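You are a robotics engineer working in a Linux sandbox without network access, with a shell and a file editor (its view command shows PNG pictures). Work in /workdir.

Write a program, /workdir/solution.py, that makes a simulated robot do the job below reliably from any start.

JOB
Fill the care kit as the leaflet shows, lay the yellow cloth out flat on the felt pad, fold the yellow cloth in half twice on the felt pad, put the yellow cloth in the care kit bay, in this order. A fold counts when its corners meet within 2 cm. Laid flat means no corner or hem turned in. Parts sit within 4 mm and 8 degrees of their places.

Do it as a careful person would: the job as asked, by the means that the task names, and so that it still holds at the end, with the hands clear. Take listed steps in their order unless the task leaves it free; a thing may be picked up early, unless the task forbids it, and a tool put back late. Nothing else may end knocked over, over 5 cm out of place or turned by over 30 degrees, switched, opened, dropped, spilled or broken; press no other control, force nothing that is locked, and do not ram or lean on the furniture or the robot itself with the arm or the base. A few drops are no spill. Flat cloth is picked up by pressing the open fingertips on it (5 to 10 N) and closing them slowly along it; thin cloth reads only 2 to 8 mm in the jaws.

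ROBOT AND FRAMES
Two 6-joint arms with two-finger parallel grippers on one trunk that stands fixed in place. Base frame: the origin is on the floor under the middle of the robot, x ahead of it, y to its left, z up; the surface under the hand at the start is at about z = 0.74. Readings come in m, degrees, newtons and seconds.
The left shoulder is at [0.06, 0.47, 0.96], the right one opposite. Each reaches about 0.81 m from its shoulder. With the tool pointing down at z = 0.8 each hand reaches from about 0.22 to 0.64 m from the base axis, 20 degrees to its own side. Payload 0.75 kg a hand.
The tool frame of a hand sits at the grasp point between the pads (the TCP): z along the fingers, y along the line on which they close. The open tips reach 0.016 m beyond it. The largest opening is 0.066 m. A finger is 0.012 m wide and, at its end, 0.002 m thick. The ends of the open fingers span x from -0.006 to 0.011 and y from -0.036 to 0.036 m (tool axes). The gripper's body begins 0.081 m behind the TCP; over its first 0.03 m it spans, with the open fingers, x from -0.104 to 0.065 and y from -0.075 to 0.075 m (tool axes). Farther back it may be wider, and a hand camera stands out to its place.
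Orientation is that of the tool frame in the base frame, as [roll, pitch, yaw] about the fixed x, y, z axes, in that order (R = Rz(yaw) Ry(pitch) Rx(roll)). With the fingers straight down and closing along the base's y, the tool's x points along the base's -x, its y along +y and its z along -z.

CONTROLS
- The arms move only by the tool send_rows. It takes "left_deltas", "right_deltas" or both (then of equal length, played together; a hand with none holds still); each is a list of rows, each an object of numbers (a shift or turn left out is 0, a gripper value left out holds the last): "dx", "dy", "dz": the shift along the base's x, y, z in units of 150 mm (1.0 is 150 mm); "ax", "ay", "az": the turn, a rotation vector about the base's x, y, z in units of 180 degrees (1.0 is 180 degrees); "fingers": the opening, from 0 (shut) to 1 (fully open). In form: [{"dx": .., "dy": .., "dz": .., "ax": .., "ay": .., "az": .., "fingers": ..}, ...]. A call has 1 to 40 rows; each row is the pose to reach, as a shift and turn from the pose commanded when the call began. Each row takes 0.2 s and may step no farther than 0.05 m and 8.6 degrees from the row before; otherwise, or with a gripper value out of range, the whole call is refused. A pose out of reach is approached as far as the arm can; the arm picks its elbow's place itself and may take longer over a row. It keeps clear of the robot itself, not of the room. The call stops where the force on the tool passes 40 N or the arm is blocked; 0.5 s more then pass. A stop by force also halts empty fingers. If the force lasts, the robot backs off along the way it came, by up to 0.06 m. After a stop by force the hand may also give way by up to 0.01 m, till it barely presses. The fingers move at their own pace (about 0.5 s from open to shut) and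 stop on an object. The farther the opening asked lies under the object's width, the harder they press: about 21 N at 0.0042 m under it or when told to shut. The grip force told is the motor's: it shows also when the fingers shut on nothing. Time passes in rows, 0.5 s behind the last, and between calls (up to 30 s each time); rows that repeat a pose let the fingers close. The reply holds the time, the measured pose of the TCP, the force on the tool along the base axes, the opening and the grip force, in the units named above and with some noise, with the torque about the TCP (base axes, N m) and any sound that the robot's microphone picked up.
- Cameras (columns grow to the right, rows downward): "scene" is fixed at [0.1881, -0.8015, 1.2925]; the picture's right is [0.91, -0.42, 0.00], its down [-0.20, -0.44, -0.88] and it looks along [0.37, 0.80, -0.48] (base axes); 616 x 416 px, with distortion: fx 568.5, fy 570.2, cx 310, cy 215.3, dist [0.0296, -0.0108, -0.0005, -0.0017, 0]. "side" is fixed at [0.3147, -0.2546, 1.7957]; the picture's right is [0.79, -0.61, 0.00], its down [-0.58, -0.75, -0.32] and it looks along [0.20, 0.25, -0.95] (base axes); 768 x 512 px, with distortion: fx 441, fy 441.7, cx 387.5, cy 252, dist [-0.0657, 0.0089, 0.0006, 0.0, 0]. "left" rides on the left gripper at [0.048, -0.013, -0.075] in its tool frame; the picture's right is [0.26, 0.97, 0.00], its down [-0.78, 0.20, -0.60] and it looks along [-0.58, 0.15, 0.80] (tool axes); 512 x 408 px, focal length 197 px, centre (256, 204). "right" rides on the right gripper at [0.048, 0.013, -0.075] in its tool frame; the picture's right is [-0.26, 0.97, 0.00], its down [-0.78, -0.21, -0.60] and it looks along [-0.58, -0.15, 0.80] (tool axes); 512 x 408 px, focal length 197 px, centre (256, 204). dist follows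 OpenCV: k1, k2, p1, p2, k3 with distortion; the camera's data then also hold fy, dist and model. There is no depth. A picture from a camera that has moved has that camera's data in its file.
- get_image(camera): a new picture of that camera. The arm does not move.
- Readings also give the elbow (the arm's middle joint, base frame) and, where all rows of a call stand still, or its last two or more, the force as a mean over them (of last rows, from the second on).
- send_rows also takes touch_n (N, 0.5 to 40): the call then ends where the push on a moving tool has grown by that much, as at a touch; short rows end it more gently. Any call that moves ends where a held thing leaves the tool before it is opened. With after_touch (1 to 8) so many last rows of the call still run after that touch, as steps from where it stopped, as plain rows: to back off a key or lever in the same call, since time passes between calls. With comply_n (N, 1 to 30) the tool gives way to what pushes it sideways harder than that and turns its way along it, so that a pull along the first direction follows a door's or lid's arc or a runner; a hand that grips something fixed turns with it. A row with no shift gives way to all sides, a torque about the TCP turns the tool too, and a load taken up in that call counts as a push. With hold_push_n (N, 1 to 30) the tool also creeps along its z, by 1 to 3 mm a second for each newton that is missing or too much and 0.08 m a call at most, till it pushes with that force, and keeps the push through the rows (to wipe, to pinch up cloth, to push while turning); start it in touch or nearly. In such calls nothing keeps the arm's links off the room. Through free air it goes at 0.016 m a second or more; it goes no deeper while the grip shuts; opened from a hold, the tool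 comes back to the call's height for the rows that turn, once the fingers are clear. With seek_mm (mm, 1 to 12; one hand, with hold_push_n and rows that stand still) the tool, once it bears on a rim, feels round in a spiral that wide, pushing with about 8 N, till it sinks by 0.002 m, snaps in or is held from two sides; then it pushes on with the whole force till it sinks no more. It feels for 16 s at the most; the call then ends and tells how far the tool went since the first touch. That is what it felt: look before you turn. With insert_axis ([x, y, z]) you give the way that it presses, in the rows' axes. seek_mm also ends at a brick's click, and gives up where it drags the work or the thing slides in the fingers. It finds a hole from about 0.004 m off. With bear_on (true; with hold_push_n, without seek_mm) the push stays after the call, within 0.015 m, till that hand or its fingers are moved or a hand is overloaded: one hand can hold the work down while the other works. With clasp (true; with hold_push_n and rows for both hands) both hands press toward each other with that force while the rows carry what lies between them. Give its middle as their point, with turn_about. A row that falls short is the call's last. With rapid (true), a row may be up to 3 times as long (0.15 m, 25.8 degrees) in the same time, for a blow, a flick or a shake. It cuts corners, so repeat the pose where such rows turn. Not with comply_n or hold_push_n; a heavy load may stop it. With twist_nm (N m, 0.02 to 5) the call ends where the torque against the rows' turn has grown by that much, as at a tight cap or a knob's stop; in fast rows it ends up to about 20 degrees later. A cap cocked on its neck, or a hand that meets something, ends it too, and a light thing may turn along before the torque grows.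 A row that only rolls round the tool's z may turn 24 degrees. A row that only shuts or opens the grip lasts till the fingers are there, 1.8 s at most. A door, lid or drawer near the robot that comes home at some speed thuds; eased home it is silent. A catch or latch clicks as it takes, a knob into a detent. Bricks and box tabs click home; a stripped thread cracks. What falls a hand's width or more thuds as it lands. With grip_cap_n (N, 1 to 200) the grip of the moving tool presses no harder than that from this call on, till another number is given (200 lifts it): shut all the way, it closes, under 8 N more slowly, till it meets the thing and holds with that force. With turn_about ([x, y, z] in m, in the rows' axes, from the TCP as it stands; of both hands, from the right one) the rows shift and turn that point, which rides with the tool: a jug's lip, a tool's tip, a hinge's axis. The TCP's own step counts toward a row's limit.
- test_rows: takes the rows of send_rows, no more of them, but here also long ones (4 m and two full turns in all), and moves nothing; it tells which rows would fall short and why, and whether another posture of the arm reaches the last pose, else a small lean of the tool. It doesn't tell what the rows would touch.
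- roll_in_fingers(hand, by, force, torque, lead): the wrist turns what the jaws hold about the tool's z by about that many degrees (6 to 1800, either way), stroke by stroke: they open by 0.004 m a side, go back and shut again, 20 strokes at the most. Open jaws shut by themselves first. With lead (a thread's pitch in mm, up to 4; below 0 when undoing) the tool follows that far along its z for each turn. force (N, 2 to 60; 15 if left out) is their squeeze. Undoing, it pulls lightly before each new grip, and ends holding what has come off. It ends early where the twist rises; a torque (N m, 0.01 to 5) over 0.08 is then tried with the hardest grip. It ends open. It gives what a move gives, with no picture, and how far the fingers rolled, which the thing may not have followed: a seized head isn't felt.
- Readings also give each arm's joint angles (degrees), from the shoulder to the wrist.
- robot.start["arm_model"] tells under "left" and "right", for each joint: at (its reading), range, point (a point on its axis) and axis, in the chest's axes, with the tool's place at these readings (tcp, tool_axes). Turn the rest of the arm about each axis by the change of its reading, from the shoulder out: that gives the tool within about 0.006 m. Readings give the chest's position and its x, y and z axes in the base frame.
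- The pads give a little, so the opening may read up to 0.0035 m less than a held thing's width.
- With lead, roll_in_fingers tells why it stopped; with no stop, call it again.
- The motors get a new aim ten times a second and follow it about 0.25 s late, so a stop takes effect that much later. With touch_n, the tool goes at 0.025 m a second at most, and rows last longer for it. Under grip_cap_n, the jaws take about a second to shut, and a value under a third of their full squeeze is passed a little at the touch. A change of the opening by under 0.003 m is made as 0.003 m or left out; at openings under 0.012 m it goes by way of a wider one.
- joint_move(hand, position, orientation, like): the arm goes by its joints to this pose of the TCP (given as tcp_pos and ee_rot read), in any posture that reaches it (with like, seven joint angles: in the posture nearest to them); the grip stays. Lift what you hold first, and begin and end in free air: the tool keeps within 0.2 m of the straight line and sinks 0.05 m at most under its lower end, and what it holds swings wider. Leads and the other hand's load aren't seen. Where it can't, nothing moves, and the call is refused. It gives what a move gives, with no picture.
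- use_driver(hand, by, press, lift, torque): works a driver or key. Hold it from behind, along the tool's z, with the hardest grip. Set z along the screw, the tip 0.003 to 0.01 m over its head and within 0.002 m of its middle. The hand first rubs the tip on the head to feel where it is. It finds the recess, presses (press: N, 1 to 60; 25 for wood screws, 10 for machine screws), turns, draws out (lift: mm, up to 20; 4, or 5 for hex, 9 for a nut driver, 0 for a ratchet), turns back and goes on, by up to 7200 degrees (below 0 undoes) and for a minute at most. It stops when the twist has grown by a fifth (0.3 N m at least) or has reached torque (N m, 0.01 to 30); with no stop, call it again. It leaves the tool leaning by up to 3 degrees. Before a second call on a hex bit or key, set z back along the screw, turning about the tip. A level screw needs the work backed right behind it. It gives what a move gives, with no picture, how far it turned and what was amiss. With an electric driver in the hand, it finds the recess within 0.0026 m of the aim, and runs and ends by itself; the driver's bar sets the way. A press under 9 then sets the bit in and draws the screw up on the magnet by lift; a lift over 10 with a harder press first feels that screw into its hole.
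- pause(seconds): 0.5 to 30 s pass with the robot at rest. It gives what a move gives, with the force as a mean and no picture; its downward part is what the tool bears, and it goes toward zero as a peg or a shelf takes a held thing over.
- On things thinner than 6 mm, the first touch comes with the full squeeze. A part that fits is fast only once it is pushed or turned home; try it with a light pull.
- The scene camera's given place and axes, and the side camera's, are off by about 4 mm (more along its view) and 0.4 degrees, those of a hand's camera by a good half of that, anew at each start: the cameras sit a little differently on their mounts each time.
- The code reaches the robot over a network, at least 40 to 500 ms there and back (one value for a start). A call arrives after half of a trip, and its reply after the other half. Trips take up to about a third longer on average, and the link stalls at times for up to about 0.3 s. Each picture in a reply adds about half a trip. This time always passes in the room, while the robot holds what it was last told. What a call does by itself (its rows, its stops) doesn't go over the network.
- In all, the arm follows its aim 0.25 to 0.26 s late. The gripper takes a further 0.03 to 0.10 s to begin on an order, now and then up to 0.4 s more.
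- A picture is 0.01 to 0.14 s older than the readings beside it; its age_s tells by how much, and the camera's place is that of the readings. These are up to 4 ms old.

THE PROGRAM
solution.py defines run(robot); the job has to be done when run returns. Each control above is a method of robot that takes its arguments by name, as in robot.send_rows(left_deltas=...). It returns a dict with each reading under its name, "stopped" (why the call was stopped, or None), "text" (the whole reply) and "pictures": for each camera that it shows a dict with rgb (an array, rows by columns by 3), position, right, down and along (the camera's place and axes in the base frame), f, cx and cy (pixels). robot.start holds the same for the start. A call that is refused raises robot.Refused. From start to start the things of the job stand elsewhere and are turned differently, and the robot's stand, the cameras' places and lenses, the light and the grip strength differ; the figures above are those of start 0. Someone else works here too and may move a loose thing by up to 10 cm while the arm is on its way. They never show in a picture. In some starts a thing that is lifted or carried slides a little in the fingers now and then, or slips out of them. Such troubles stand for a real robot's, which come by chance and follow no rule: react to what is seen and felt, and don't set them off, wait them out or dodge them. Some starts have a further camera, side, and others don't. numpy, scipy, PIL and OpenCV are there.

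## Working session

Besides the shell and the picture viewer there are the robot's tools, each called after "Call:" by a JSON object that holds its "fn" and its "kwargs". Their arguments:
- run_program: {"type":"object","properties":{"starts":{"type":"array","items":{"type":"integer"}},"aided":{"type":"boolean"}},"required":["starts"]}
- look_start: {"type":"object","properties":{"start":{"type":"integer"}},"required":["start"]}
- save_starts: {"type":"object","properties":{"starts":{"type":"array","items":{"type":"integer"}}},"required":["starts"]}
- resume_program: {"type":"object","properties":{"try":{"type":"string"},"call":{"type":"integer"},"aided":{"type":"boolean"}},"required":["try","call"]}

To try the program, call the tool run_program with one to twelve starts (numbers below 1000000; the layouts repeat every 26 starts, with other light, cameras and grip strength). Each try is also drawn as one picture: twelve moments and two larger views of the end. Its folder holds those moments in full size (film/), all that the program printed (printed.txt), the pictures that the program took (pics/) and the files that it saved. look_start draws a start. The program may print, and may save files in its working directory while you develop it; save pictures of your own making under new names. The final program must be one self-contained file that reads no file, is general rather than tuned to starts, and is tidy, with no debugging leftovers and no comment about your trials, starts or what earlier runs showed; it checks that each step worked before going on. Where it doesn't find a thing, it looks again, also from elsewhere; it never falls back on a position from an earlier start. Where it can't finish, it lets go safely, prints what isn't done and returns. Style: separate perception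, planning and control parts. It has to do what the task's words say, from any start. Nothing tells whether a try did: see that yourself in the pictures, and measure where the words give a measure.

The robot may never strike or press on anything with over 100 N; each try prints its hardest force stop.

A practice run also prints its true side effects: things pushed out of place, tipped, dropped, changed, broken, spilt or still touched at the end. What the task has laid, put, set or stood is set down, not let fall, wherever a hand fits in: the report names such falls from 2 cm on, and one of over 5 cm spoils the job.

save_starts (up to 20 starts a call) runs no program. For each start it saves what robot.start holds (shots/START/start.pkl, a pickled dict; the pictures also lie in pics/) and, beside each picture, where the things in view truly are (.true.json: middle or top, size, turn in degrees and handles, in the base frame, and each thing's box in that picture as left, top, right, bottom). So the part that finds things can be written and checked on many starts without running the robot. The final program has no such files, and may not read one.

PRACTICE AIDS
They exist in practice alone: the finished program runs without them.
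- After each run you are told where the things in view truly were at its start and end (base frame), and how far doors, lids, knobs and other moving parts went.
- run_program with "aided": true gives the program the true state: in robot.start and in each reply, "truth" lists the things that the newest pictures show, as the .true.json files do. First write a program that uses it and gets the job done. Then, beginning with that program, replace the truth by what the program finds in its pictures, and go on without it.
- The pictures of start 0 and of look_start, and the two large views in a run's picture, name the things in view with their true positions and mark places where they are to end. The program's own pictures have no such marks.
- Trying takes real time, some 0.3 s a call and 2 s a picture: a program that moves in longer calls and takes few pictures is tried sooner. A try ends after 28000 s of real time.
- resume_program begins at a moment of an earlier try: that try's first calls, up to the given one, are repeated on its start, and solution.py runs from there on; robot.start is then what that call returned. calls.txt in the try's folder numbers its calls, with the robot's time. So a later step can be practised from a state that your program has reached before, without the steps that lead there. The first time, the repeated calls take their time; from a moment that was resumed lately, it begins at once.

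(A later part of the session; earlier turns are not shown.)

```bash
cd /workdir; sed -n 286,298p dev/src/c_perception.py; cat dev/src/c_sight.py dev/src/d_planning.py
```

```text
def search(views, shape, rests, turns, area=WORK_AREA):
    """The best pose of a shape on the table. `rests` are its ways to lie there, as poses over the origin."""
    spacing = float(np.clip(shape.radius / 2, 0.007, 0.03))
    places = np.stack(np.meshgrid(*[np.arange(a, b + spacing, spacing) for a, b in zip(*area)], [0]), -1).reshape(-1, 3)
    thin = max(1, sum(len(points) for _, points, _ in shape.skin) // 70) | 1
    candidates = []
    for rest, turn in itertools.product(rests, turns):
        pose = upright(0, 0, 0, turn) @ rest
        scores = colour_score(views, shape, pose.R[None], places + pose.p, thin)
        candidates.append((scores.max(), pose.shifted(places[np.argmax(scores)])))
    things = []


# ======================================================================================
# Perception: the cloth's silhouette and its corners
# ======================================================================================

CELL = 0.001
CELLS = np.stack(np.meshgrid(np.arange(0.12, 0.80, CELL), np.arange(-0.45, 0.72, CELL), [TABLE]), -1)[:, :, 0]


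def bearing(vector):
    return np.arctan2(vector[1], vector[0])


def fit_line(points):
    """A point of the line through points, its direction from the first to the last, and their largest distance from it."""
    middle = points.mean(0)
    along = np.linalg.svd(points - middle, full_matrices=False)[2][0]
    along *= np.sign(along @ (points[-1] - points[0]))
    return middle, along, np.abs(np.cross(points - middle, along)[:, 2]).max()


@dataclass
class Corner:
    """A corner of the silhouette, with the directions and straight lengths of the two edges that leave it.

    Its flaw is under 1 where it looks like a corner of the cloth that lies open."""

    point: np.ndarray
    edges: np.ndarray
    lengths: np.ndarray
    angle: float
    flaw: float

    @staticmethod
    def straight(point, inward):
        """A point of an edge, taken as a corner."""
        return Corner(point, np.array([inward, inward]), np.zeros(2), np.pi, np.inf)

    @property
    def inward(self):
        return unit(self.edges.sum(0))


class Cloth:
    """The largest yellow patch in some views, as it lies on the table. `cut` marks where its outline is out of sight."""

    def __init__(self, views, scene):
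        cells = scene.ground(CELLS) + UP * 0.001
        total, weight = 0, 1e-6
        for view in views:
            tray = np.zeros_like(view.clear)
            view.paint(tray, scene.things["tray"].pose.apply(TRAY.corners), 1, margin=1)
            yellow = view.yellowness() - 0.22 - 0.06 * tray
            trust = np.minimum(cv2.distanceTransform(view.clear.astype(np.uint8), cv2.DIST_L2, 3) / 20, 1) ** 2
            laid = sample(np.dstack([yellow, trust]), view.project(cells))
            total, weight = total + laid[..., 0] * laid[..., 1], weight + laid[..., 1]
        self.unseen = ndimage.binary_dilation(weight < 1e-3, iterations=3)
        patch = cv2.morphologyEx((total / weight > 0.001).astype(np.uint8), cv2.MORPH_OPEN, np.ones((3, 3)))
        contours = cv2.findContours(patch, cv2.RETR_EXTERNAL, cv2.CHAIN_APPROX_NONE)[0]
        contour = max(contours, key=cv2.contourArea, default=np.zeros((1, 1, 2), np.int32))
        self.area = (cv2.contourArea(contour) + len(contour) / 2) * CELL ** 2
        self.patch = cv2.drawContours(np.zeros_like(patch), [contour], 0, 1, -1)
        self.found, self.corners = self.area > 0.03 ** 2, []
        if self.found:
            self.middle = cells[self.patch > 0].mean(0)
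            self._trace(contour[::-1, 0])
            self.corners = [corner for corner in map(self._corner, self._bends()) if corner]

    def _trace(self, contour):
        """The outline, anticlockwise, in steps of one cell."""
        points = ndimage.gaussian_filter1d(CELLS[contour[:, 1], contour[:, 0]], 1.2, axis=0, mode="wrap")
        way = np.r_[0, np.cumsum(np.linalg.norm(np.diff(points, axis=0), axis=1))]
        steps = np.arange(0, way[-1], CELL)
        self.outline = np.stack([np.interp(steps, way, values) for values in points.T], -1)
        self.cut = np.interp(steps, way, self.unseen[contour[:, 1], contour[:, 0]]) > 0

    def _bends(self):
        before, after = self.outline - np.roll(self.outline, 14, 0), np.roll(self.outline, -14, 0) - self.outline
        turn = np.arctan2(np.cross(before, after)[:, 2], (before * after).sum(1))
        return np.flatnonzero((turn > 35 * DEG) & (turn == ndimage.maximum_filter1d(turn, 31, mode="wrap")))

    def _corner(self, index):
        arms = [(index + way * np.arange(300)) % len(self.outline) for way in (1, -1)]
        if any(self.cut[arm[:20]].any() for arm in arms):
            return None
        middles, edges, wobbles = map(np.array, zip(*[fit_line(self.outline[arm[6:30]]) for arm in arms]))
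        angle = np.arccos(np.clip(edges[0] @ edges[1], -1, 1))
        meeting = middles[0] + edges[0] * np.linalg.lstsq((edges * [[1], [-1]]).T, middles[1] - middles[0], rcond=None)[0][0]
        tip = self.outline[index]
        blunt = np.linalg.norm(self.outline - meeting, axis=1).min()
        lengths = []
        for arm, middle, edge in zip(arms, middles, edges):
            offsets = self.outline[arm[6:]] - middle
            astray = (np.abs(np.cross(offsets, edge)[:, 2]) > 0.003 + 0.12 * np.abs(offsets @ edge)) | self.cut[arm[6:]]
            lengths.append((6 + np.argmax(np.r_[astray, True])) * CELL)
        flaw = max(abs(angle - np.pi / 2) / (18 * DEG), blunt / 0.005, wobbles.max() / 0.0022)
        return Corner(meeting if blunt < 0.004 else tip, edges, np.array(lengths), angle, flaw)

    def covers(self, point, within):
        """Whether the cloth lies near a point, as far as that can be seen."""
        near = np.linalg.norm((CELLS - point)[..., :2], axis=-1) < within
        return bool(self.patch[near].any() or self.unseen[near].any())

    def corner_near(self, point, within):
        """The least flawed corner near a point, or None."""
        near = [corner for corner in self.corners if np.hypot(*(corner.point - point)[:2]) < within]
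        return min(near, key=lambda corner: corner.flaw + np.hypot(*(corner.point - point)[:2]) / within, default=None)

    def tip(self, direction):
        """What sticks out farthest in a direction, as a corner."""
        point = self.outline[np.argmax(np.where(self.cut, -np.inf, self.outline @ direction))]
        return self.corner_near(point, 0.02) or Corner.straight(point, -direction)

    def box(self):
        """The least rectangle round it: the pose of its middle, turned by 45 degrees at most, and its sides."""
        centre, _, angle = cv2.minAreaRect(self.outline[:, :2].astype(np.float32))
        pose = upright(*centre, self.middle[2], wrap(angle * DEG, np.pi / 2))
        return pose, np.ptp(pose.local(self.outline), axis=0)[:2]

    def quadrangle(self):
        """Its near right, far right, far left and near left corner."""
        return [self.tip(heading_vector(self.box()[0].yaw + turn * DEG)) for turn in (-135, -45, 45, 135)]


def table_edge(view):
    """How near to the robot the table is seen to reach."""
    bare = sample((view.likelihood("table") > 10) * view.clear, view.project(CELLS))
    wide = np.flatnonzero((bare > 0.5).sum(0) * CELL > 0.2)
    return CELLS[0, wide[0], 0] if len(wide) else np.inf


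# ======================================================================================
# Planning: clearances, grasps and places to look from
# ======================================================================================

CLEAR_HEIGHT = TABLE + 0.115      # over everything on the table but the leaflet


def _wireframe(corners, spacing):
    """Points on all lines between corners."""
    points = [np.linspace(a, b, int(np.linalg.norm(b - a) / spacing) + 2) for a, b in itertools.combinations(corners, 2)]
    points = np.vstack(points)
    return points[np.unique(np.round(points / spacing), axis=0, return_index=True)[1]]


FINGER_POINTS = np.vstack([FINGER[0], _wireframe(FINGER[0], 0.005), _wireframe(FINGER[1][:6], 0.012)])
BODY_POINTS = np.vstack([_wireframe(np.array(list(itertools.product(*box.T))), 0.022) for box in GRIPPER]
                        + [list(itertools.product(*box.T)) for box in GRIPPER])


def finger_points(gap):
    return np.vstack([(FINGER_POINTS + [0, gap / 2, 0]) * [1, side, 1] for side in (1, -1)])


class Limb:
    """An arm where it stands, as a thing for the other one to keep clear of."""

    def __init__(self, hand):
        _, joints, _, _ = hand.kin.chain(hand.posture)
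        self.balls = np.vstack([hand.pose.apply(BALLS[:, :3]), np.linspace(joints[2], joints[3], 8)])
        self.radii = np.r_[BALLS[:, 3], np.full(8, FOREARM_RADIUS)] + 0.01
        self.middle, self.extent = joints[3], 0.35

    def distance(self, points):
        return (np.linalg.norm(points[..., None, :] - self.balls, axis=-1) - self.radii).min(-1)


def room(points, things):
    """How far points are from the table and the things."""
    free = points[..., 2] - TABLE
    for thing in things:
        near = np.linalg.norm(points - thing.middle, axis=-1) < thing.extent + 0.07
        free[near] = np.minimum(free[near], thing.distance(points[near]))
    return np.minimum(free, 0.07)


def clearance(kin, postures, gap, things, target=None):
    """For each posture, how far the arm keeps from the things. The fingers may be close to the target."""
    _, joints, R, tcp = kin.chain(postures)
    around = [*things, target] if target else things
    fingers = room(finger_points(gap) @ R.swapaxes(-1, -2) + tcp[:, None], things).min(1)
    body = room(BODY_POINTS @ R.swapaxes(-1, -2) + tcp[:, None], around).min(1)
    forearm = room(np.linspace(joints[:, 2], joints[:, 3], 8, axis=1), around).min(1) - FOREARM_RADIUS
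    return np.min([fingers, body - 0.004, forearm], axis=0)


def lowest(pose, gap=OPENING, held=None):
    """The height of the lowest point of the gripper and of a thing that it holds."""
    points = [finger_points(gap), BODY_POINTS] + ([held.pose.apply(held.shape.corners)] if held else [])
    return pose.apply(np.vstack(points))[:, 2].min()


def aloft(pose, held=None):
    """The pose raised till the hand can travel over everything."""
    return pose.raised(max(0.0, CLEAR_HEIGHT - lowest(pose, held=held)))


def workable(kin, R, p):
    """For many poses: the handier posture, and how awkward it is (infinite where there is none)."""
    options, span = kin.postures(R, p)
    strain = (np.abs(options[..., 3]) / (70 * DEG)) ** 2 + (np.abs(options[..., 5]) / (140 * DEG)) ** 4
    strain += np.maximum(0, 30 - np.abs(options[..., 4]) / DEG) / 10
    strain += (np.maximum(0, span - 0.57)[..., None] / 0.016) ** 2
    strain[~kin.within_limits(options) | (span > kin.REACH)[..., None] | (np.abs(options[..., 4]) < 10 * DEG)] = np.inf
    choice = np.argmin(strain, axis=-1)
    rows = np.arange(len(choice))
    return options[rows, choice], strain[rows, choice]


@dataclass
class Grasp:
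    """A way to hold a part. Grasps of the same `hold` sit alike on the part, but for its symmetry."""

    arm: object
    hold: tuple
    tool: Pose
    posture: np.ndarray
    width: float
    gap: float
    cost: float


def grasps(arm, part, pose, things, spares):
    """All ways in which an arm can hold a part at a pose, the fingers open beyond it by one of the spares."""
    azimuths = range(0, 360, 10 if part.shape.round else 90)
    ways = np.array(list(itertools.product(azimuths, range(0, 91, 5), part.grips)))
    R = pose.R @ tool_rotation(ways[:, 0] * DEG, ways[:, 1] * DEG)
    p = pose.apply(UP * ways[:, 2:]) - R @ PADS
    postures, costs = workable(arm.kin, R, p)
    raised, raised_costs = workable(arm.kin, R, p + UP * 0.08)
    costs += (np.maximum(0, np.abs(ways[:, 1] - 15) - 8) / 24) ** 2 + 20 * (ways[:, 2] - part.grips[0])
    usable = np.isfinite(costs + raised_costs) & (np.abs(raised - postures).max(1) < 50 * DEG) & (np.abs(R[:, 2, 1]) < 0.2)
    widths = np.round([part.width(azimuth * DEG, height) for azimuth, _, height in ways], 4)
    found = []
    for width in set(widths[usable]):
        left = np.flatnonzero(usable & (widths == width))
        for rank, spare in enumerate(spares):
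            gap = min(width + spare, OPENING)
            free = clearance(arm.kin, postures[left], gap, things, Thing(part.shape, pose)) if len(left) else np.zeros(0)
            fits = free > (0.0012 if spare == spares[-1] else 0.003)
            for i, space in zip(left[fits], free[fits]):
                facing = round(ways[i, 0] % (part.symmetry / DEG)) if part.symmetry else 0
                cost = costs[i] + max(0, 0.010 - space) / 0.006 + rank + 15 * width
                found.append(Grasp(arm, (arm.hand, facing, *ways[i, 1:]), Pose(R[i], p[i]), postures[i], width, gap, cost))
            left = left[~fits]
    return found


def pair_up(picks, places):
    """The cheapest pick and place that hold the part in the same way, as (cost, pick, place), or None."""
    picks, places = ({grasp.hold: grasp for grasp in sorted(options, key=lambda grasp: -grasp.cost)}
                     for options in (picks, places))
    pairs = [(picks[hold].cost + places[hold].cost, picks[hold], places[hold]) for hold in picks.keys() & places.keys()]
    return min(pairs, key=lambda pair: pair[0], default=None)


PICK_SPARE, PLACE_SPARE = (0.022, 0.010), (0.014, 0.005)


def plan_carry(arms, part, start, goal, things):
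    """The next carry of a part toward its goal, as (pick, place, the pose that it is set down in).

    Where no one grasp does for both ends, the part is first stood on a free spot of the table."""
    picks = [grasp for arm in arms for grasp in grasps(arm, part, start, things, PICK_SPARE)]
    places = [grasp for arm in arms for grasp in grasps(arm, part, goal, things, PLACE_SPARE)]
    if not picks or not places:
        return None
    direct = pair_up(picks, places)
    if direct and direct[0] < 16:
        return direct[1], direct[2], goal
    plans = [(direct[0] - 6, direct[1], direct[2], goal)] if direct else []
    first, second = (min(options, key=lambda grasp: grasp.cost).arm for options in (picks, places))
    spots = np.array(list(itertools.product(np.arange(0.30, 0.68, 0.02), np.arange(-0.46, 0.46, 0.02), [TABLE + 0.002])))
    space = np.min([thing.distance(spots) for thing in things], axis=0) - part.shape.radius
    stretch = np.max([np.linalg.norm(spots - arm.kin.shoulder, axis=1) for arm in (first, second)], axis=0)
    merit = np.where(space > 0.015, np.minimum(space, 0.07) - np.maximum(stretch, 0.55), -np.inf)
    for _ in range(4):
        spot = spots[np.argmax(merit)]
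        merit[np.linalg.norm(spots - spot, axis=1) < 0.05] = -np.inf
        for yaw in np.arange(0, max(part.symmetry, 0.1), 22.5 * DEG):
            relay = upright(spot[0], spot[1], TABLE, yaw)
            there = pair_up(picks, grasps(first, part, relay, things, PICK_SPARE))
            onward = there and pair_up(grasps(second, part, relay, things, PICK_SPARE), places)
            if onward:
                plans.append((there[0] + onward[0], there[1], there[2], relay))
    return min(plans, key=lambda plan: plan[0])[1:] if plans else None


def hover_pose(kin, grasp, things):
    """Where to wait before a grasp: over it, and drawn back as far as lets the camera see the part."""
    for back in (0.04, 0.03, 0.02, 0.01):
        pose = grasp.tool.shifted(UP * (0.03 + 0.04 - back) - back * grasp.tool.R[:, 2])
        posture = kin.inverse(pose, grasp.posture)
        if posture is not None and clearance(kin, posture[None], grasp.gap, things)[0] > 0.006:
            return pose
    return grasp.tool.raised(0.06)


def viewpoint(arm, target, distance, turn=0.0, lean=5 * DEG, things=()):
    """A posture, near the wished one, whose camera sees a target over the fingers."""
    outward = target - arm.kin.shoulder
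    ways = np.array(list(itertools.product(np.arange(-120, 121, 10) * DEG, np.arange(-20, 71, 5) * DEG,
                                           distance * np.array([0.8, 0.9, 1, 1.15, 1.3, 1.6, 2]))))
    R = tool_rotation(np.arctan2(outward[1], outward[0]) + ways[:, 0], ways[:, 1])
    sight = arm.mount.R @ unit([0, -0.45, 1])
    p = target - R @ arm.mount.p - (R @ sight) * ways[:, 2:]
    postures, costs = workable(arm.kin, R, p)
    costs = 0.3 * costs + ((ways[:, 0] - turn) / 0.4) ** 2 + ((ways[:, 1] - lean) / 0.25) ** 2
    costs += (np.log(ways[:, 2] / distance) / 0.15) ** 2
    for i in np.argsort(costs)[:np.isfinite(costs).sum()]:
        if lowest(Pose(R[i], p[i])) > CLEAR_HEIGHT and clearance(arm.kin, postures[i:i + 1], OPENING, things)[0] > 0.025:
            return postures[i]
    return None


def route(kin, start, end, things, held=None):
    """The postures to swing through so that the arm, and what it holds, stay clear of the things."""
    def free(a, b):
        postures = np.linspace(a, b, int(np.abs(b - a).max() / (4 * DEG)) + 3)
        space = clearance(kin, postures, OPENING, things)
        if held:
            _, _, R, tcp = kin.chain(postures)
            load = held.pose.apply(held.shape.corners[::3]) @ R.swapaxes(-1, -2) + tcp[:, None]
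            space = np.minimum(space, room(load, things).min(1))
        return space.min() - min(0.015, space[0] - 0.002, space[-1] - 0.002)

    if free(start, end) >= 0:
        return [end]
    lifts = itertools.product(np.arange(0, 31, 6) * DEG, np.arange(-20, 21, 10) * DEG)
    vias = [(start + end) / 2 + [0, -shoulder, elbow, 0, 0, 0] for shoulder, elbow in lifts]
    vias = [via for via in vias if kin.within_limits(via) and via[2] > kin.crook + 15 * DEG]
    return [max(vias, key=lambda via: min(0, free(start, via), free(via, end))), end]
```

```bash
cd /workdir; cat dev/src/d_zcloth.py dev/src/e_control.py dev/src/e_zcloth.py
```

```text
# ======================================================================================
# Planning: postures for hands that work on the cloth, and lanes to lay it down in
# ======================================================================================

INSET = 0.011       # how far inside both hems a corner is pinched


def nip(tip, inward, dip=0.0):
    """The pose of a pinched spot of the cloth. Its x points into the cloth, and dips by an angle."""
    return Pose(rot_z(inward) @ rot_y(dip), np.array(tip, float))


def tip_of(pose):
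    return pose.apply(TIPS)


def tip_options(kin, tip, R, costs, things, near=None):
    """The best postures that bring the fingertips to a point in one of many rotations, and their costs."""
    postures, span = kin.postures(R, tip - R @ TIPS)
    postures = postures[:, 0]
    costs = costs + (np.maximum(0, span - 0.58) / 0.012) ** 2 + (postures[:, 3] / (60 * DEG)) ** 2
    costs += (np.maximum(0, 25 * DEG - postures[:, 4]) / (10 * DEG)) ** 2 + (postures[:, 5] / (110 * DEG)) ** 4
    if near is not None:
        costs += (((postures - near)[:, 3:] / (50 * DEG)) ** 2).sum(1)
    usable = np.flatnonzero(kin.within_limits(postures) & (span < 0.598) & (postures[:, 4] > 6 * DEG))
    best = usable[np.argsort(costs[usable])[:300]]
    _, joints, R, tcp = kin.chain(postures[best])
    body = room(BODY_POINTS @ R.swapaxes(-1, -2) + tcp[:, None], things).min(1)
    forearm = room(np.linspace(joints[:, 2], joints[:, 3], 8, axis=1), things).min(1) - FOREARM_RADIUS
    space = np.minimum(body, forearm)
    costs = costs[best] + (np.maximum(0, 0.02 - space) / 0.006) ** 2
    return postures[best][space > 0.005], costs[space > 0.005]


def pinch_options(kin, spot, things):
    """Postures to pinch or press a spot in: the jaws close level and about across its x."""
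    skew, lean, back = np.array(list(itertools.product(range(-45, 46, 5), range(-40, 56, 2), (0, 180)))).T
    R = tool_rotation(spot.yaw + (skew + back) * DEG, lean * DEG)
    return tip_options(kin, spot.p, R, (skew / 14) ** 2 + (lean / 25) ** 2 + back / 120, things)


def scoop_options(kin, spot, things, tilt):
    """Postures to scoop up an edge in: the jaws close along the spot's x, the inner finger raised by a tilt."""
    side, lean = np.array(list(itertools.product((-90, 90), range(-40, 56, 2)))).T
    R = rot_exp(-tilt * spot.R[:, 1]) @ tool_rotation(spot.yaw + side * DEG, lean * DEG)
    return tip_options(kin, spot.p, R, (lean / 25) ** 2, things)


def carry_options(kin, spot, grip, things, near):
    """Postures to hold a spot in. The lower it is, the closer the hand keeps to the rotation that it asks for."""
    turn, out, aside = np.array(list(itertools.product(range(-60, 61, 12), range(-36, 100, 4), range(-40, 41, 10)))).T * DEG
    outward = unit((spot.p - kin.shoulder) * [1, 1, 0])
    R = rot_exp(out[:, None] * np.cross(outward, UP) + aside[:, None] * outward) @ rot_z(turn) @ spot.R @ grip
    slack = np.interp(spot.p[2] - FELT, [0.02, 0.12], [12 * DEG, 30 * DEG])
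    return tip_options(kin, spot.p, R, (turn ** 2 + out ** 2 + aside ** 2) / slack ** 2, things, near)


def gripper_balls(kin, postures):
    _, _, R, tcp = kin.chain(postures)
    return BALLS[:, :3] @ R.swapaxes(-1, -2) + tcp[:, None]


def side_by_side(options):
    """From each arm's postures and costs, the cheapest choice that keeps the grippers apart: (cost, postures)."""
    if not all(len(costs) for _, costs in options.values()):
        return np.inf, None
    if len(options) == 1:
        (arm, (postures, costs)), = options.items()
        return costs.min(), {arm: postures[np.argmin(costs)]}
    one, other = (gripper_balls(arm.kin, postures) for arm, (postures, _) in options.items())
    apart = np.min([cdist(one[:, i], other[:, j]) - BALLS[i, 3] - BALLS[j, 3]
                    for i, j in itertools.product(range(len(BALLS)), repeat=2)], axis=0)
    costs = np.add.outer(*[costs for _, costs in options.values()]) + (np.maximum(0, 0.03 - apart) / 0.008) ** 2
    costs[apart < 0.008] = np.inf
    choice = np.unravel_index(np.argmin(costs), costs.shape)
    return costs[choice], {arm: postures[i] for (arm, (postures, _)), i in zip(options.items(), choice)}


def tip_line(ways, pace):
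    """For arms that move in step from one posture to another: the postures that keep the tips on straight lines."""
    ends = {arm: [arm.kin.forward(posture) @ Pose(np.eye(3), TIPS) for posture in way] for arm, way in ways.items()}
    steps = {arm: start.step_to(end) for arm, (start, end) in ends.items()}
    count = int(max(max(np.linalg.norm(step[3:]) / pace, np.linalg.norm(step[:3]) / (6 * DEG)) for step in steps.values())) + 1
    lines = {}
    for arm, step in steps.items():
        poses = [ends[arm][0].nudged(step * share) for share in np.arange(1, count + 1) / count]
        lines[arm] = [arm.kin.postures(pose.R, pose.apply(-TIPS))[0][0] for pose in poses]
    return lines


def overreach(kin, tips):
    """How far fingertips lie outside of what an arm reaches with ease."""
    distance = np.linalg.norm((tips - kin.shoulder)[..., :2], axis=-1)
    farthest = np.interp(tips[..., 2] - FELT, [0, 0.05, 0.11, 0.2], [0.70, 0.745, 0.775, 0.79])
    return np.maximum(0, np.maximum(distance - farthest, 0.18 - distance))


@dataclass
class Lay:
    """A way to lay the cloth down, in the frame of a lane.

    The hands pass in step through `path`, as x and height. `hands` gives each one's y, and the direction
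    in which the cloth will run from it. The cloth comes to lie within the corners `area`, and
    `corners` tells which hand is to pinch it next, and where."""

    path: list
    hands: dict
    area: list
    corners: dict = field(default_factory=dict)

    def stops(self, lane, arms):
        return [{arm: lane @ nip([x, self.hands[arm.hand][0], height], self.hands[arm.hand][1] * DEG)
                 for arm in arms if arm.hand in self.hands} for x, height in self.path]

    def lane(self, scene, arms, wish, turns=range(-20, 21, 5)):
        """The lane nearest to a wished one in which the arms reach and the cloth has room."""
        offsets = np.arange(-0.26, 0.13, 0.01)
        ways = np.array(list(itertools.product(offsets, offsets, np.array(turns) * DEG)))
        R, p = rot_z(ways[:, 2]) @ wish.R, wish.p + ways * [1, 1, 0]

        def placed(points):
            return np.array(points, float) @ R.swapaxes(-1, -2) + p[:, None]

        costs = ((ways / [0.06, 0.06, 8 * DEG]) ** 2).sum(1)
        for arm in arms:
            if arm.hand in self.hands:
                tips = placed([[x, self.hands[arm.hand][0], height] for x, height in self.path])
                costs += (overreach(arm.kin, tips).max(1) / 0.002) ** 2
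            if arm.hand in self.corners:
                corner = placed([[*self.corners[arm.hand], 0]])[:, 0]
                costs += ((overreach(arm.kin, corner + [0.02, 0, 0])) / 0.005) ** 2
                costs += (np.maximum(0, 0.04 - scene.from_pad_edge(corner)) / 0.012) ** 2
        area = np.c_[self.area, np.zeros(len(self.area))]
        area = placed(np.linspace(area, np.roll(area, 1, 0), 6, endpoint=False).reshape(-1, 3))
        space = np.min([thing.distance(area).min(1) for thing in scene.others("pad", *scene.riders)], axis=0)
        costs += (np.maximum(0, 0.025 - space) / 0.003) ** 2
        costs += (np.maximum(0, scene.table_edge + 0.015 - area[..., 0].min(1)) / 0.008) ** 2
        best = np.argmin(costs)
        LOG("lane", p[best].round(3), round(bearing(R[best][:, 0]) / DEG), round(costs[best], 1))
        return Pose(R[best], scene.ground(p[best]))


def _square(near, far, width=CLOTH_SIDE):
    return [(near, 0), (far, 0), (far, width), (near, width)]


_BY_CORNERS = {"right": (INSET + 0.002, 45), "left": (CLOTH_SIDE - INSET - 0.002, -45)}
_NEAR_CORNERS = {"right": (INSET, INSET), "left": (INSET, CLOTH_SIDE - INSET)}
# From a hem near a corner: the farthest corner trails, and comes to lie at the origin.
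TRAIL = Lay([(-0.04, 0.40), (-0.04, 0.35), (0.03, 0.30), (0.26, 0.11)], {"left": (0, 180)},
            [(-0.04, 0), (0.22, -0.07), (0.22, 0.07)], {"right": (0.01, 0)})
# From those two points: a third corner points away from the robot.
TRIANGLE = Lay([(0.27, 0.27), (0.27, 0.22), (0.20, 0.18), (0.04, 0.035), (0, 0.012)], {"right": (0, 60), "left": (0.315, -60)},
               [(0, 0), (0.22, 0.17), (0, 0.33)], {"left": (0.20, 0.17)})
# From two neighbouring corners: the other two land open, toward the robot.
OUTWARD = Lay([(-0.075, 0.31), (-0.075, 0.27), (-0.01, 0.235), (0.14, 0.10), (0.14, 0.015)],
              {"right": (INSET + 0.004, 135), "left": (CLOTH_SIDE - INSET - 0.004, -135)}, _square(-0.01, 0.18), _NEAR_CORNERS)
FLAT = Lay([(0.335, 0.31), (0.335, 0.27), (0.26, 0.23), (0.06, 0.035), (INSET, 0.007)], _BY_CORNERS, _square(0, 0.31))
HALF = Lay([(-0.05, 0.31), (-0.05, 0.27), (0.02, 0.235), (0.135, 0.11), (0.115, 0.125), (0.03, 0.045)], _BY_CORNERS,
           _square(0, 0.15), _NEAR_CORNERS)


# ======================================================================================
# Control: one arm, moved to true poses in spite of its soft joints and their friction
# ======================================================================================


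class Mishap(Exception):
    """A step did not work out."""


class Interrupted(Mishap):
    """The robot refused a motion, or ended it early."""


class Link:
    """The robot's controls, with its newest readings."""

    def __init__(self, robot):
        self.robot = robot
        self.readings = robot.start

    def call(self, control, **arguments):
        try:
            self.readings = getattr(self.robot, control)(**arguments)
        except self.robot.Refused as refusal:
            return f"refused: {refusal}"
        return self.readings["stopped"]

    def picture(self, camera):
        return self.robot.get_image(camera=camera)["pictures"][camera]


class Arm(Hand):
    """Moves a hand. `aim` is the commanded posture, which leads the true one by sag and friction."""

    SAG = np.array([0, 0.175, 0.155, 1.1, 0.6, 0]) * DEG              # per N m of the links' weight
    GIVE = np.array([0.175, 0.175, 0.155, 1.1, 0.6, 1.1]) * DEG       # per N m of load
    FRICTION = np.array([0.15, 0.11, 0.36, 0.17, 0.18, 0.13]) * DEG
    LOADED_FRICTION = np.array([0, 0.11, 0, 0, 0, 0]) * DEG           # per N m of the links' weight
    NEGLIGIBLE = np.array([0.04, 0.05, 0.06, 0.15, 0.15, 0.2]) * DEG

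    def __init__(self, link, hand, calibration):
        super().__init__(link, hand, calibration)
        self.aim = None

    def lead(self, posture, way, push=None):
        """The command under which the joints come to rest at a posture, pushing with a force at the tips."""
        torque = -self.kin.gravity_torque(posture)
        friction = self.FRICTION + self.LOADED_FRICTION * np.abs(torque)
        aim = posture - self.offsets + self.SAG * torque + way * friction
        if push is not None:
            aim = aim + self.GIVE * (self.kin.jacobian(posture)[3:].T @ push)
        return aim

    def swing(self, posture):
        """Goes by the joints to a posture, through free air."""
        aim = self.lead(posture, np.sign(posture - self.posture))
        pose = self.kin.forward(aim)
        self.aim = None
        stopped = self.link.call(
            "joint_move", hand=self.hand, position=pose.p.tolist(), like=np.insert(aim / DEG, 2, 0).tolist(),
            orientation=Rotation.from_matrix(pose.R).as_euler("xyz", degrees=True).tolist())
        if stopped:
            raise Interrupted(stopped)
        self.aim = aim

    def _send(self, aims, gaps=None):
        perform({self: aims}, gaps)

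    def script(self, postures, push=None):
        """The commands that pass through postures. Each moving joint is led by its friction, and eased at the end."""
        aims, resting = [], self.posture
        for posture in postures:
            moving = np.abs(posture - resting) > self.NEGLIGIBLE
            aims.append(self.lead(posture, np.sign(posture - resting) * moving, push))
            resting = np.where(moving, posture, resting)
        return aims + [aims[-1]] + ([self.lead(resting, 0)] if push is None else [])

    def follow(self, postures, push=None, gap=None):
        aims = self.script(postures, push)
        self._send(aims, [gap] * len(aims))

    def line(self, poses, pace):
        """The postures along straight lines through poses, at most `pace` apart."""
        postures, start, near = [], self.pose, self.posture
        for end in poses:
            step = start.step_to(end)
            count = int(max(np.linalg.norm(step[3:]) / pace, np.linalg.norm(step[:3]) / (6 * DEG))) + 1
            for share in np.arange(1, count + 1) / count:
                near = self.kin.inverse(start.nudged(step * share), near, reach=0.6035, margin=1.5 * DEG)
                if near is None:
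                    raise Interrupted("a pose on the way is out of reach")
                postures.append(near)
            start = end
        return postures

    def glide(self, *poses, pace=0.025, push=None, gap=None):
        self.follow(self.line(poses, pace), push, gap)

    def settle(self, pose, point, tolerance=0.0006, tries=3):
        """Edges up on a pose, by the three big joints, till a point of the tool is where that pose puts it."""
        for _ in range(tries):
            now = self.pose.apply(point)
            miss = pose.apply(point) - now
            if np.hypot(*miss[:2]) < tolerance and abs(miss[2]) < 2.5 * tolerance:
                break
            axes, points, _, _ = self.kin.chain(self.posture)
            levers = np.vstack([np.cross(axes, now - points)[:3].T, 0.02 * np.eye(3)])
            change = np.linalg.lstsq(levers, np.r_[miss, 0, 0, 0], rcond=None)[0]
            self.follow([self.posture + np.r_[change, 0, 0, 0]])

    def grip(self, gap):
        """Sets the opening, with the arm at ease."""
        self._send([self.lead(self.posture, 0)] * 2, [None, gap])


def perform(scripts, gaps=None, rapid=False):
    """Sends each arm its commanded postures as rows, in step, with rows put in where a step is too long."""
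    arms, longest = list(scripts), np.array([7.5 * DEG, 0.044]) * (3 if rapid else 1)
    origins = [arm.lead(arm.posture, 0) if arm.aim is None else arm.aim for arm in arms]
    rows, last = [], origins
    for aims, gap in zip(zip(*scripts.values()), gaps or itertools.repeat(None)):
        steps = np.array([arm.kin.forward(a).step_to(arm.kin.forward(b)) for arm, a, b in zip(arms, last, aims)])
        count = int((np.linalg.norm(steps.reshape(-1, 2, 3), axis=2) / longest).max()) + 1
        rows += [(between, gap) for between in np.linspace(last, aims, count + 1)[1:]]
        last = aims
    for first in range(0, len(rows), 40):
        batch, deltas = rows[first:first + 40], {}
        for i, arm in enumerate(arms):
            arm.aim, origin = None, arm.kin.forward(origins[i])
            deltas[arm.hand + "_deltas"] = [as_row(origin.step_to(arm.kin.forward(aims[i])), gap) for aims, gap in batch]
        stopped = arms[0].link.call("send_rows", **deltas, **({"rapid": True} if rapid else {}))
        if stopped:
            raise Interrupted(stopped)
        origins = batch[-1][0]
        for arm, aim in zip(arms, origins):
            arm.aim = aim


def as_row(step, gap):
    row = dict(zip(["ax", "ay", "az", "dx", "dy", "dz"], (step / np.repeat([np.pi, 0.15], 3)).tolist()))
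    return row if gap is None else row | {"fingers": float(np.clip(gap / OPENING, 0, 1))}


# ======================================================================================
# Control: hands that pinch the cloth, carry it and slide it
# ======================================================================================


class Pinches:
    """The hands that hold the cloth, each with its rotation relative to the cloth at its pinch."""

    def __init__(self, scene, travel):
        self.scene, self.travel, self.grips = scene, travel, {}

    @property
    def obstacles(self):
        return self.scene.others("pad")

    def choose(self, options):
        """A posture for each arm from its options, clear of a hand that holds the cloth already."""
        holding = {arm: (arm.posture[None], np.zeros(1)) for arm in self.grips}
        cost, postures = side_by_side(holding | options)
        if not np.isfinite(cost):
            raise Mishap("the cloth is out of reach")
        LOG("  choose", round(cost, 1), [(postures[arm] / DEG).round().tolist() for arm in options])
        return {arm: postures[arm] for arm in options}

    def hover(self, arm, tool, posture, gap):
        """Goes over a pose of the tool, and tells what is seen from there."""
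        over = arm.kin.inverse(tool.raised(0.07), posture, reach=0.604)
        if over is None:
            raise Mishap("the cloth is out of reach")
        arm.grip(gap)
        self.travel(arm, over)
        return Cloth([self.scene.look(arm)], self.scene)

    @staticmethod
    def press(arm, tool, push):
        arm.glide(tool.raised(0.02), tool.raised(0.005), pace=0.02)
        arm.settle(tool.raised(0.005), TIPS, 0.0012, 1)
        arm.glide(tool, pace=0.01, push=-UP * push)

    @staticmethod
    def shut(arm, aim_at):
        """Shuts the fingers slowly, going on where the cloth's slipping ends the call."""
        for _ in range(4):
            gaps = [*np.linspace(arm.gap, 0, max(1, int(arm.gap / 0.005)) + 1)[1:], 0]
            try:
                return perform({arm: [aim_at(gap) for gap in gaps]}, gaps)
            except Interrupted:
                pass

    def pinch(self, corners, gap=0.044, push=5):
        """Pinches corners, a finger on each side of the line that halves them."""
        def spot(corner):
            depth = INSET * np.sqrt(2) if corner.angle < 130 * DEG else 2 * INSET
            return nip(self.scene.ground(corner.point + corner.inward * depth), bearing(corner.inward))

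        postures = self.choose({arm: pinch_options(arm.kin, spot(corner), self.obstacles) for arm, corner in corners.items()})
        for arm, corner in corners.items():
            tool = arm.kin.forward(postures[arm])
            seen = self.hover(arm, tool, postures[arm], gap)
            closer = seen.corner_near(corner.point, 0.015) if corner.angle < np.pi else None
            LOG("  hover", closer and ((closer.point - corner.point) * 1000).round(1), closer and round(closer.flaw, 1))
            if closer and closer.flaw < max(1, corner.flaw):
                tool = tool.shifted((closer.point - corner.point) * [1, 1, 0])
            elif not seen.covers(tip_of(tool), 0.006):
                raise Mishap("the corner is no longer where it was")
            self.press(arm, tool, push)
            aim = arm.aim
            self.shut(arm, lambda _: aim)
            self.grips[arm] = spot(corner).R.T @ tool.R
            LOG("  pinch", arm.hand, ((tip_of(arm.pose) - tip_of(tool)) * 1000).round(1), "gap", arm.gap)
        self.carry([self.now(0.025)])

    def scoop(self, arm, spot, tilt, gap=0.04, push=4):
        """The inner finger holds the cloth down at a spot, and the outer one sweeps the edge up against it."""
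        wide = spot.shifted((UP * np.sin(tilt) - spot.R[:, 0]) * gap / 2)
        farther = max(spot, wide, key=lambda end: np.linalg.norm(end.p - arm.kin.shoulder))
        posture = self.choose({arm: scoop_options(arm.kin, farther, self.obstacles, tilt)})[arm]
        shut, tool = (arm.kin.forward(posture).shifted(end.p - farther.p) for end in (spot, wide))
        seen = self.hover(arm, tool, posture, gap)
        if not seen.covers(spot.p, 0.006):
            raise Mishap("the edge is no longer where it was")
        self.press(arm, tool, push)
        start, end = (arm.kin.inverse(pose, posture, reach=0.604) for pose in (tool, shut))
        LOG("  pressed", ((tip_of(arm.pose) - wide.p) * 1000).round(1))
        self.shut(arm, lambda now: arm.lead(end + (start - end) * now / gap, np.sign(end - start), (spot.R[:, 0] - UP) * push))
        self.grips[arm] = spot.R.T @ shut.R
        LOG("  scoop", arm.hand, ((tip_of(arm.pose) - spot.p) * 1000).round(1), "gap", arm.gap)
        self.check(*self.grips)

    def slide(self, arm, start, end, push=3):
        """Draws the cloth along under the open fingertips."""
        spots = [nip(self.scene.ground(point), bearing(end - start)) for point in (start, end)]
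        farther = max(spots, key=lambda spot: np.linalg.norm(spot.p - arm.kin.shoulder))
        posture = self.choose({arm: pinch_options(arm.kin, farther, self.obstacles)})[arm]
        first, last = (arm.kin.forward(posture).shifted(spot.p - farther.p) for spot in spots)
        if not self.hover(arm, first, posture, OPENING).covers(start, 0.006):
            raise Mishap("the cloth is no longer where it was")
        self.press(arm, first, push)
        arm.glide(last, pace=0.012, push=-UP * push)
        arm.glide(arm.pose.raised(0.01), arm.pose.raised(0.06))

    def now(self, rise=0.0):
        """The stop at which the hands are, or one above it."""
        return {arm: Pose(arm.pose.R @ grip.T, tip_of(arm.pose) + UP * rise) for arm, grip in self.grips.items()}

    @staticmethod
    def check(*arms):
        if any(arm.gap < 0.0006 for arm in arms):
            raise Mishap("the cloth is not in the fingers")

    def move(self, stops, pace):
        """Passes through stops, each a spot by arm. It goes on where the cloth only stirs in the fingers."""
        course, holding = [{arm: arm.posture for arm in stops[0]}], {arm: 0.0006 < arm.gap < 0.015 for arm in stops[0]}
        for stop in stops:
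            cost, postures = side_by_side({arm: carry_options(arm.kin, spot, self.grips[arm], self.obstacles, course[-1][arm])
                                           for arm, spot in stop.items()})
            if not np.isfinite(cost):
                LOG("  no way", {arm.hand: spot.p.round(3) for arm, spot in stop.items()})
                raise Mishap("the cloth can't be carried there")
            course.append(postures)
        lines = [tip_line({arm: (a[arm], b[arm]) for arm in a}, pace) for a, b in zip(course, course[1:])]
        ways = {arm: np.array([posture for line in lines for posture in line[arm]]) for arm in stops[0]}
        for tries_left in (2, 1, 0):
            try:
                return perform({arm: arm.script(way) for arm, way in ways.items()})
            except Interrupted as stop:
                LOG("  stop", stop, [arm.gap for arm in ways])
                if not tries_left or "left the tool" not in str(stop):
                    raise
                self.check(*[arm for arm in ways if holding[arm]])
                done = np.argmin(sum(np.abs(way - arm.posture).sum(1) for arm, way in ways.items()))
                ways = {arm: way[done:] for arm, way in ways.items()}

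    def carry(self, stops, pace=0.025):
        self.move(stops, pace)
        self.check(*self.grips)

    def release(self, *arms, gap=0.035):
        perform({arm: [arm.lead(arm.posture, 0)] * 2 for arm in arms}, [None, gap])
        self.move([{arm: self.now(rise)[arm] for arm in arms} for rise in (0.012, 0.08)], 0.025)
        for arm in arms:
            del self.grips[arm]
```

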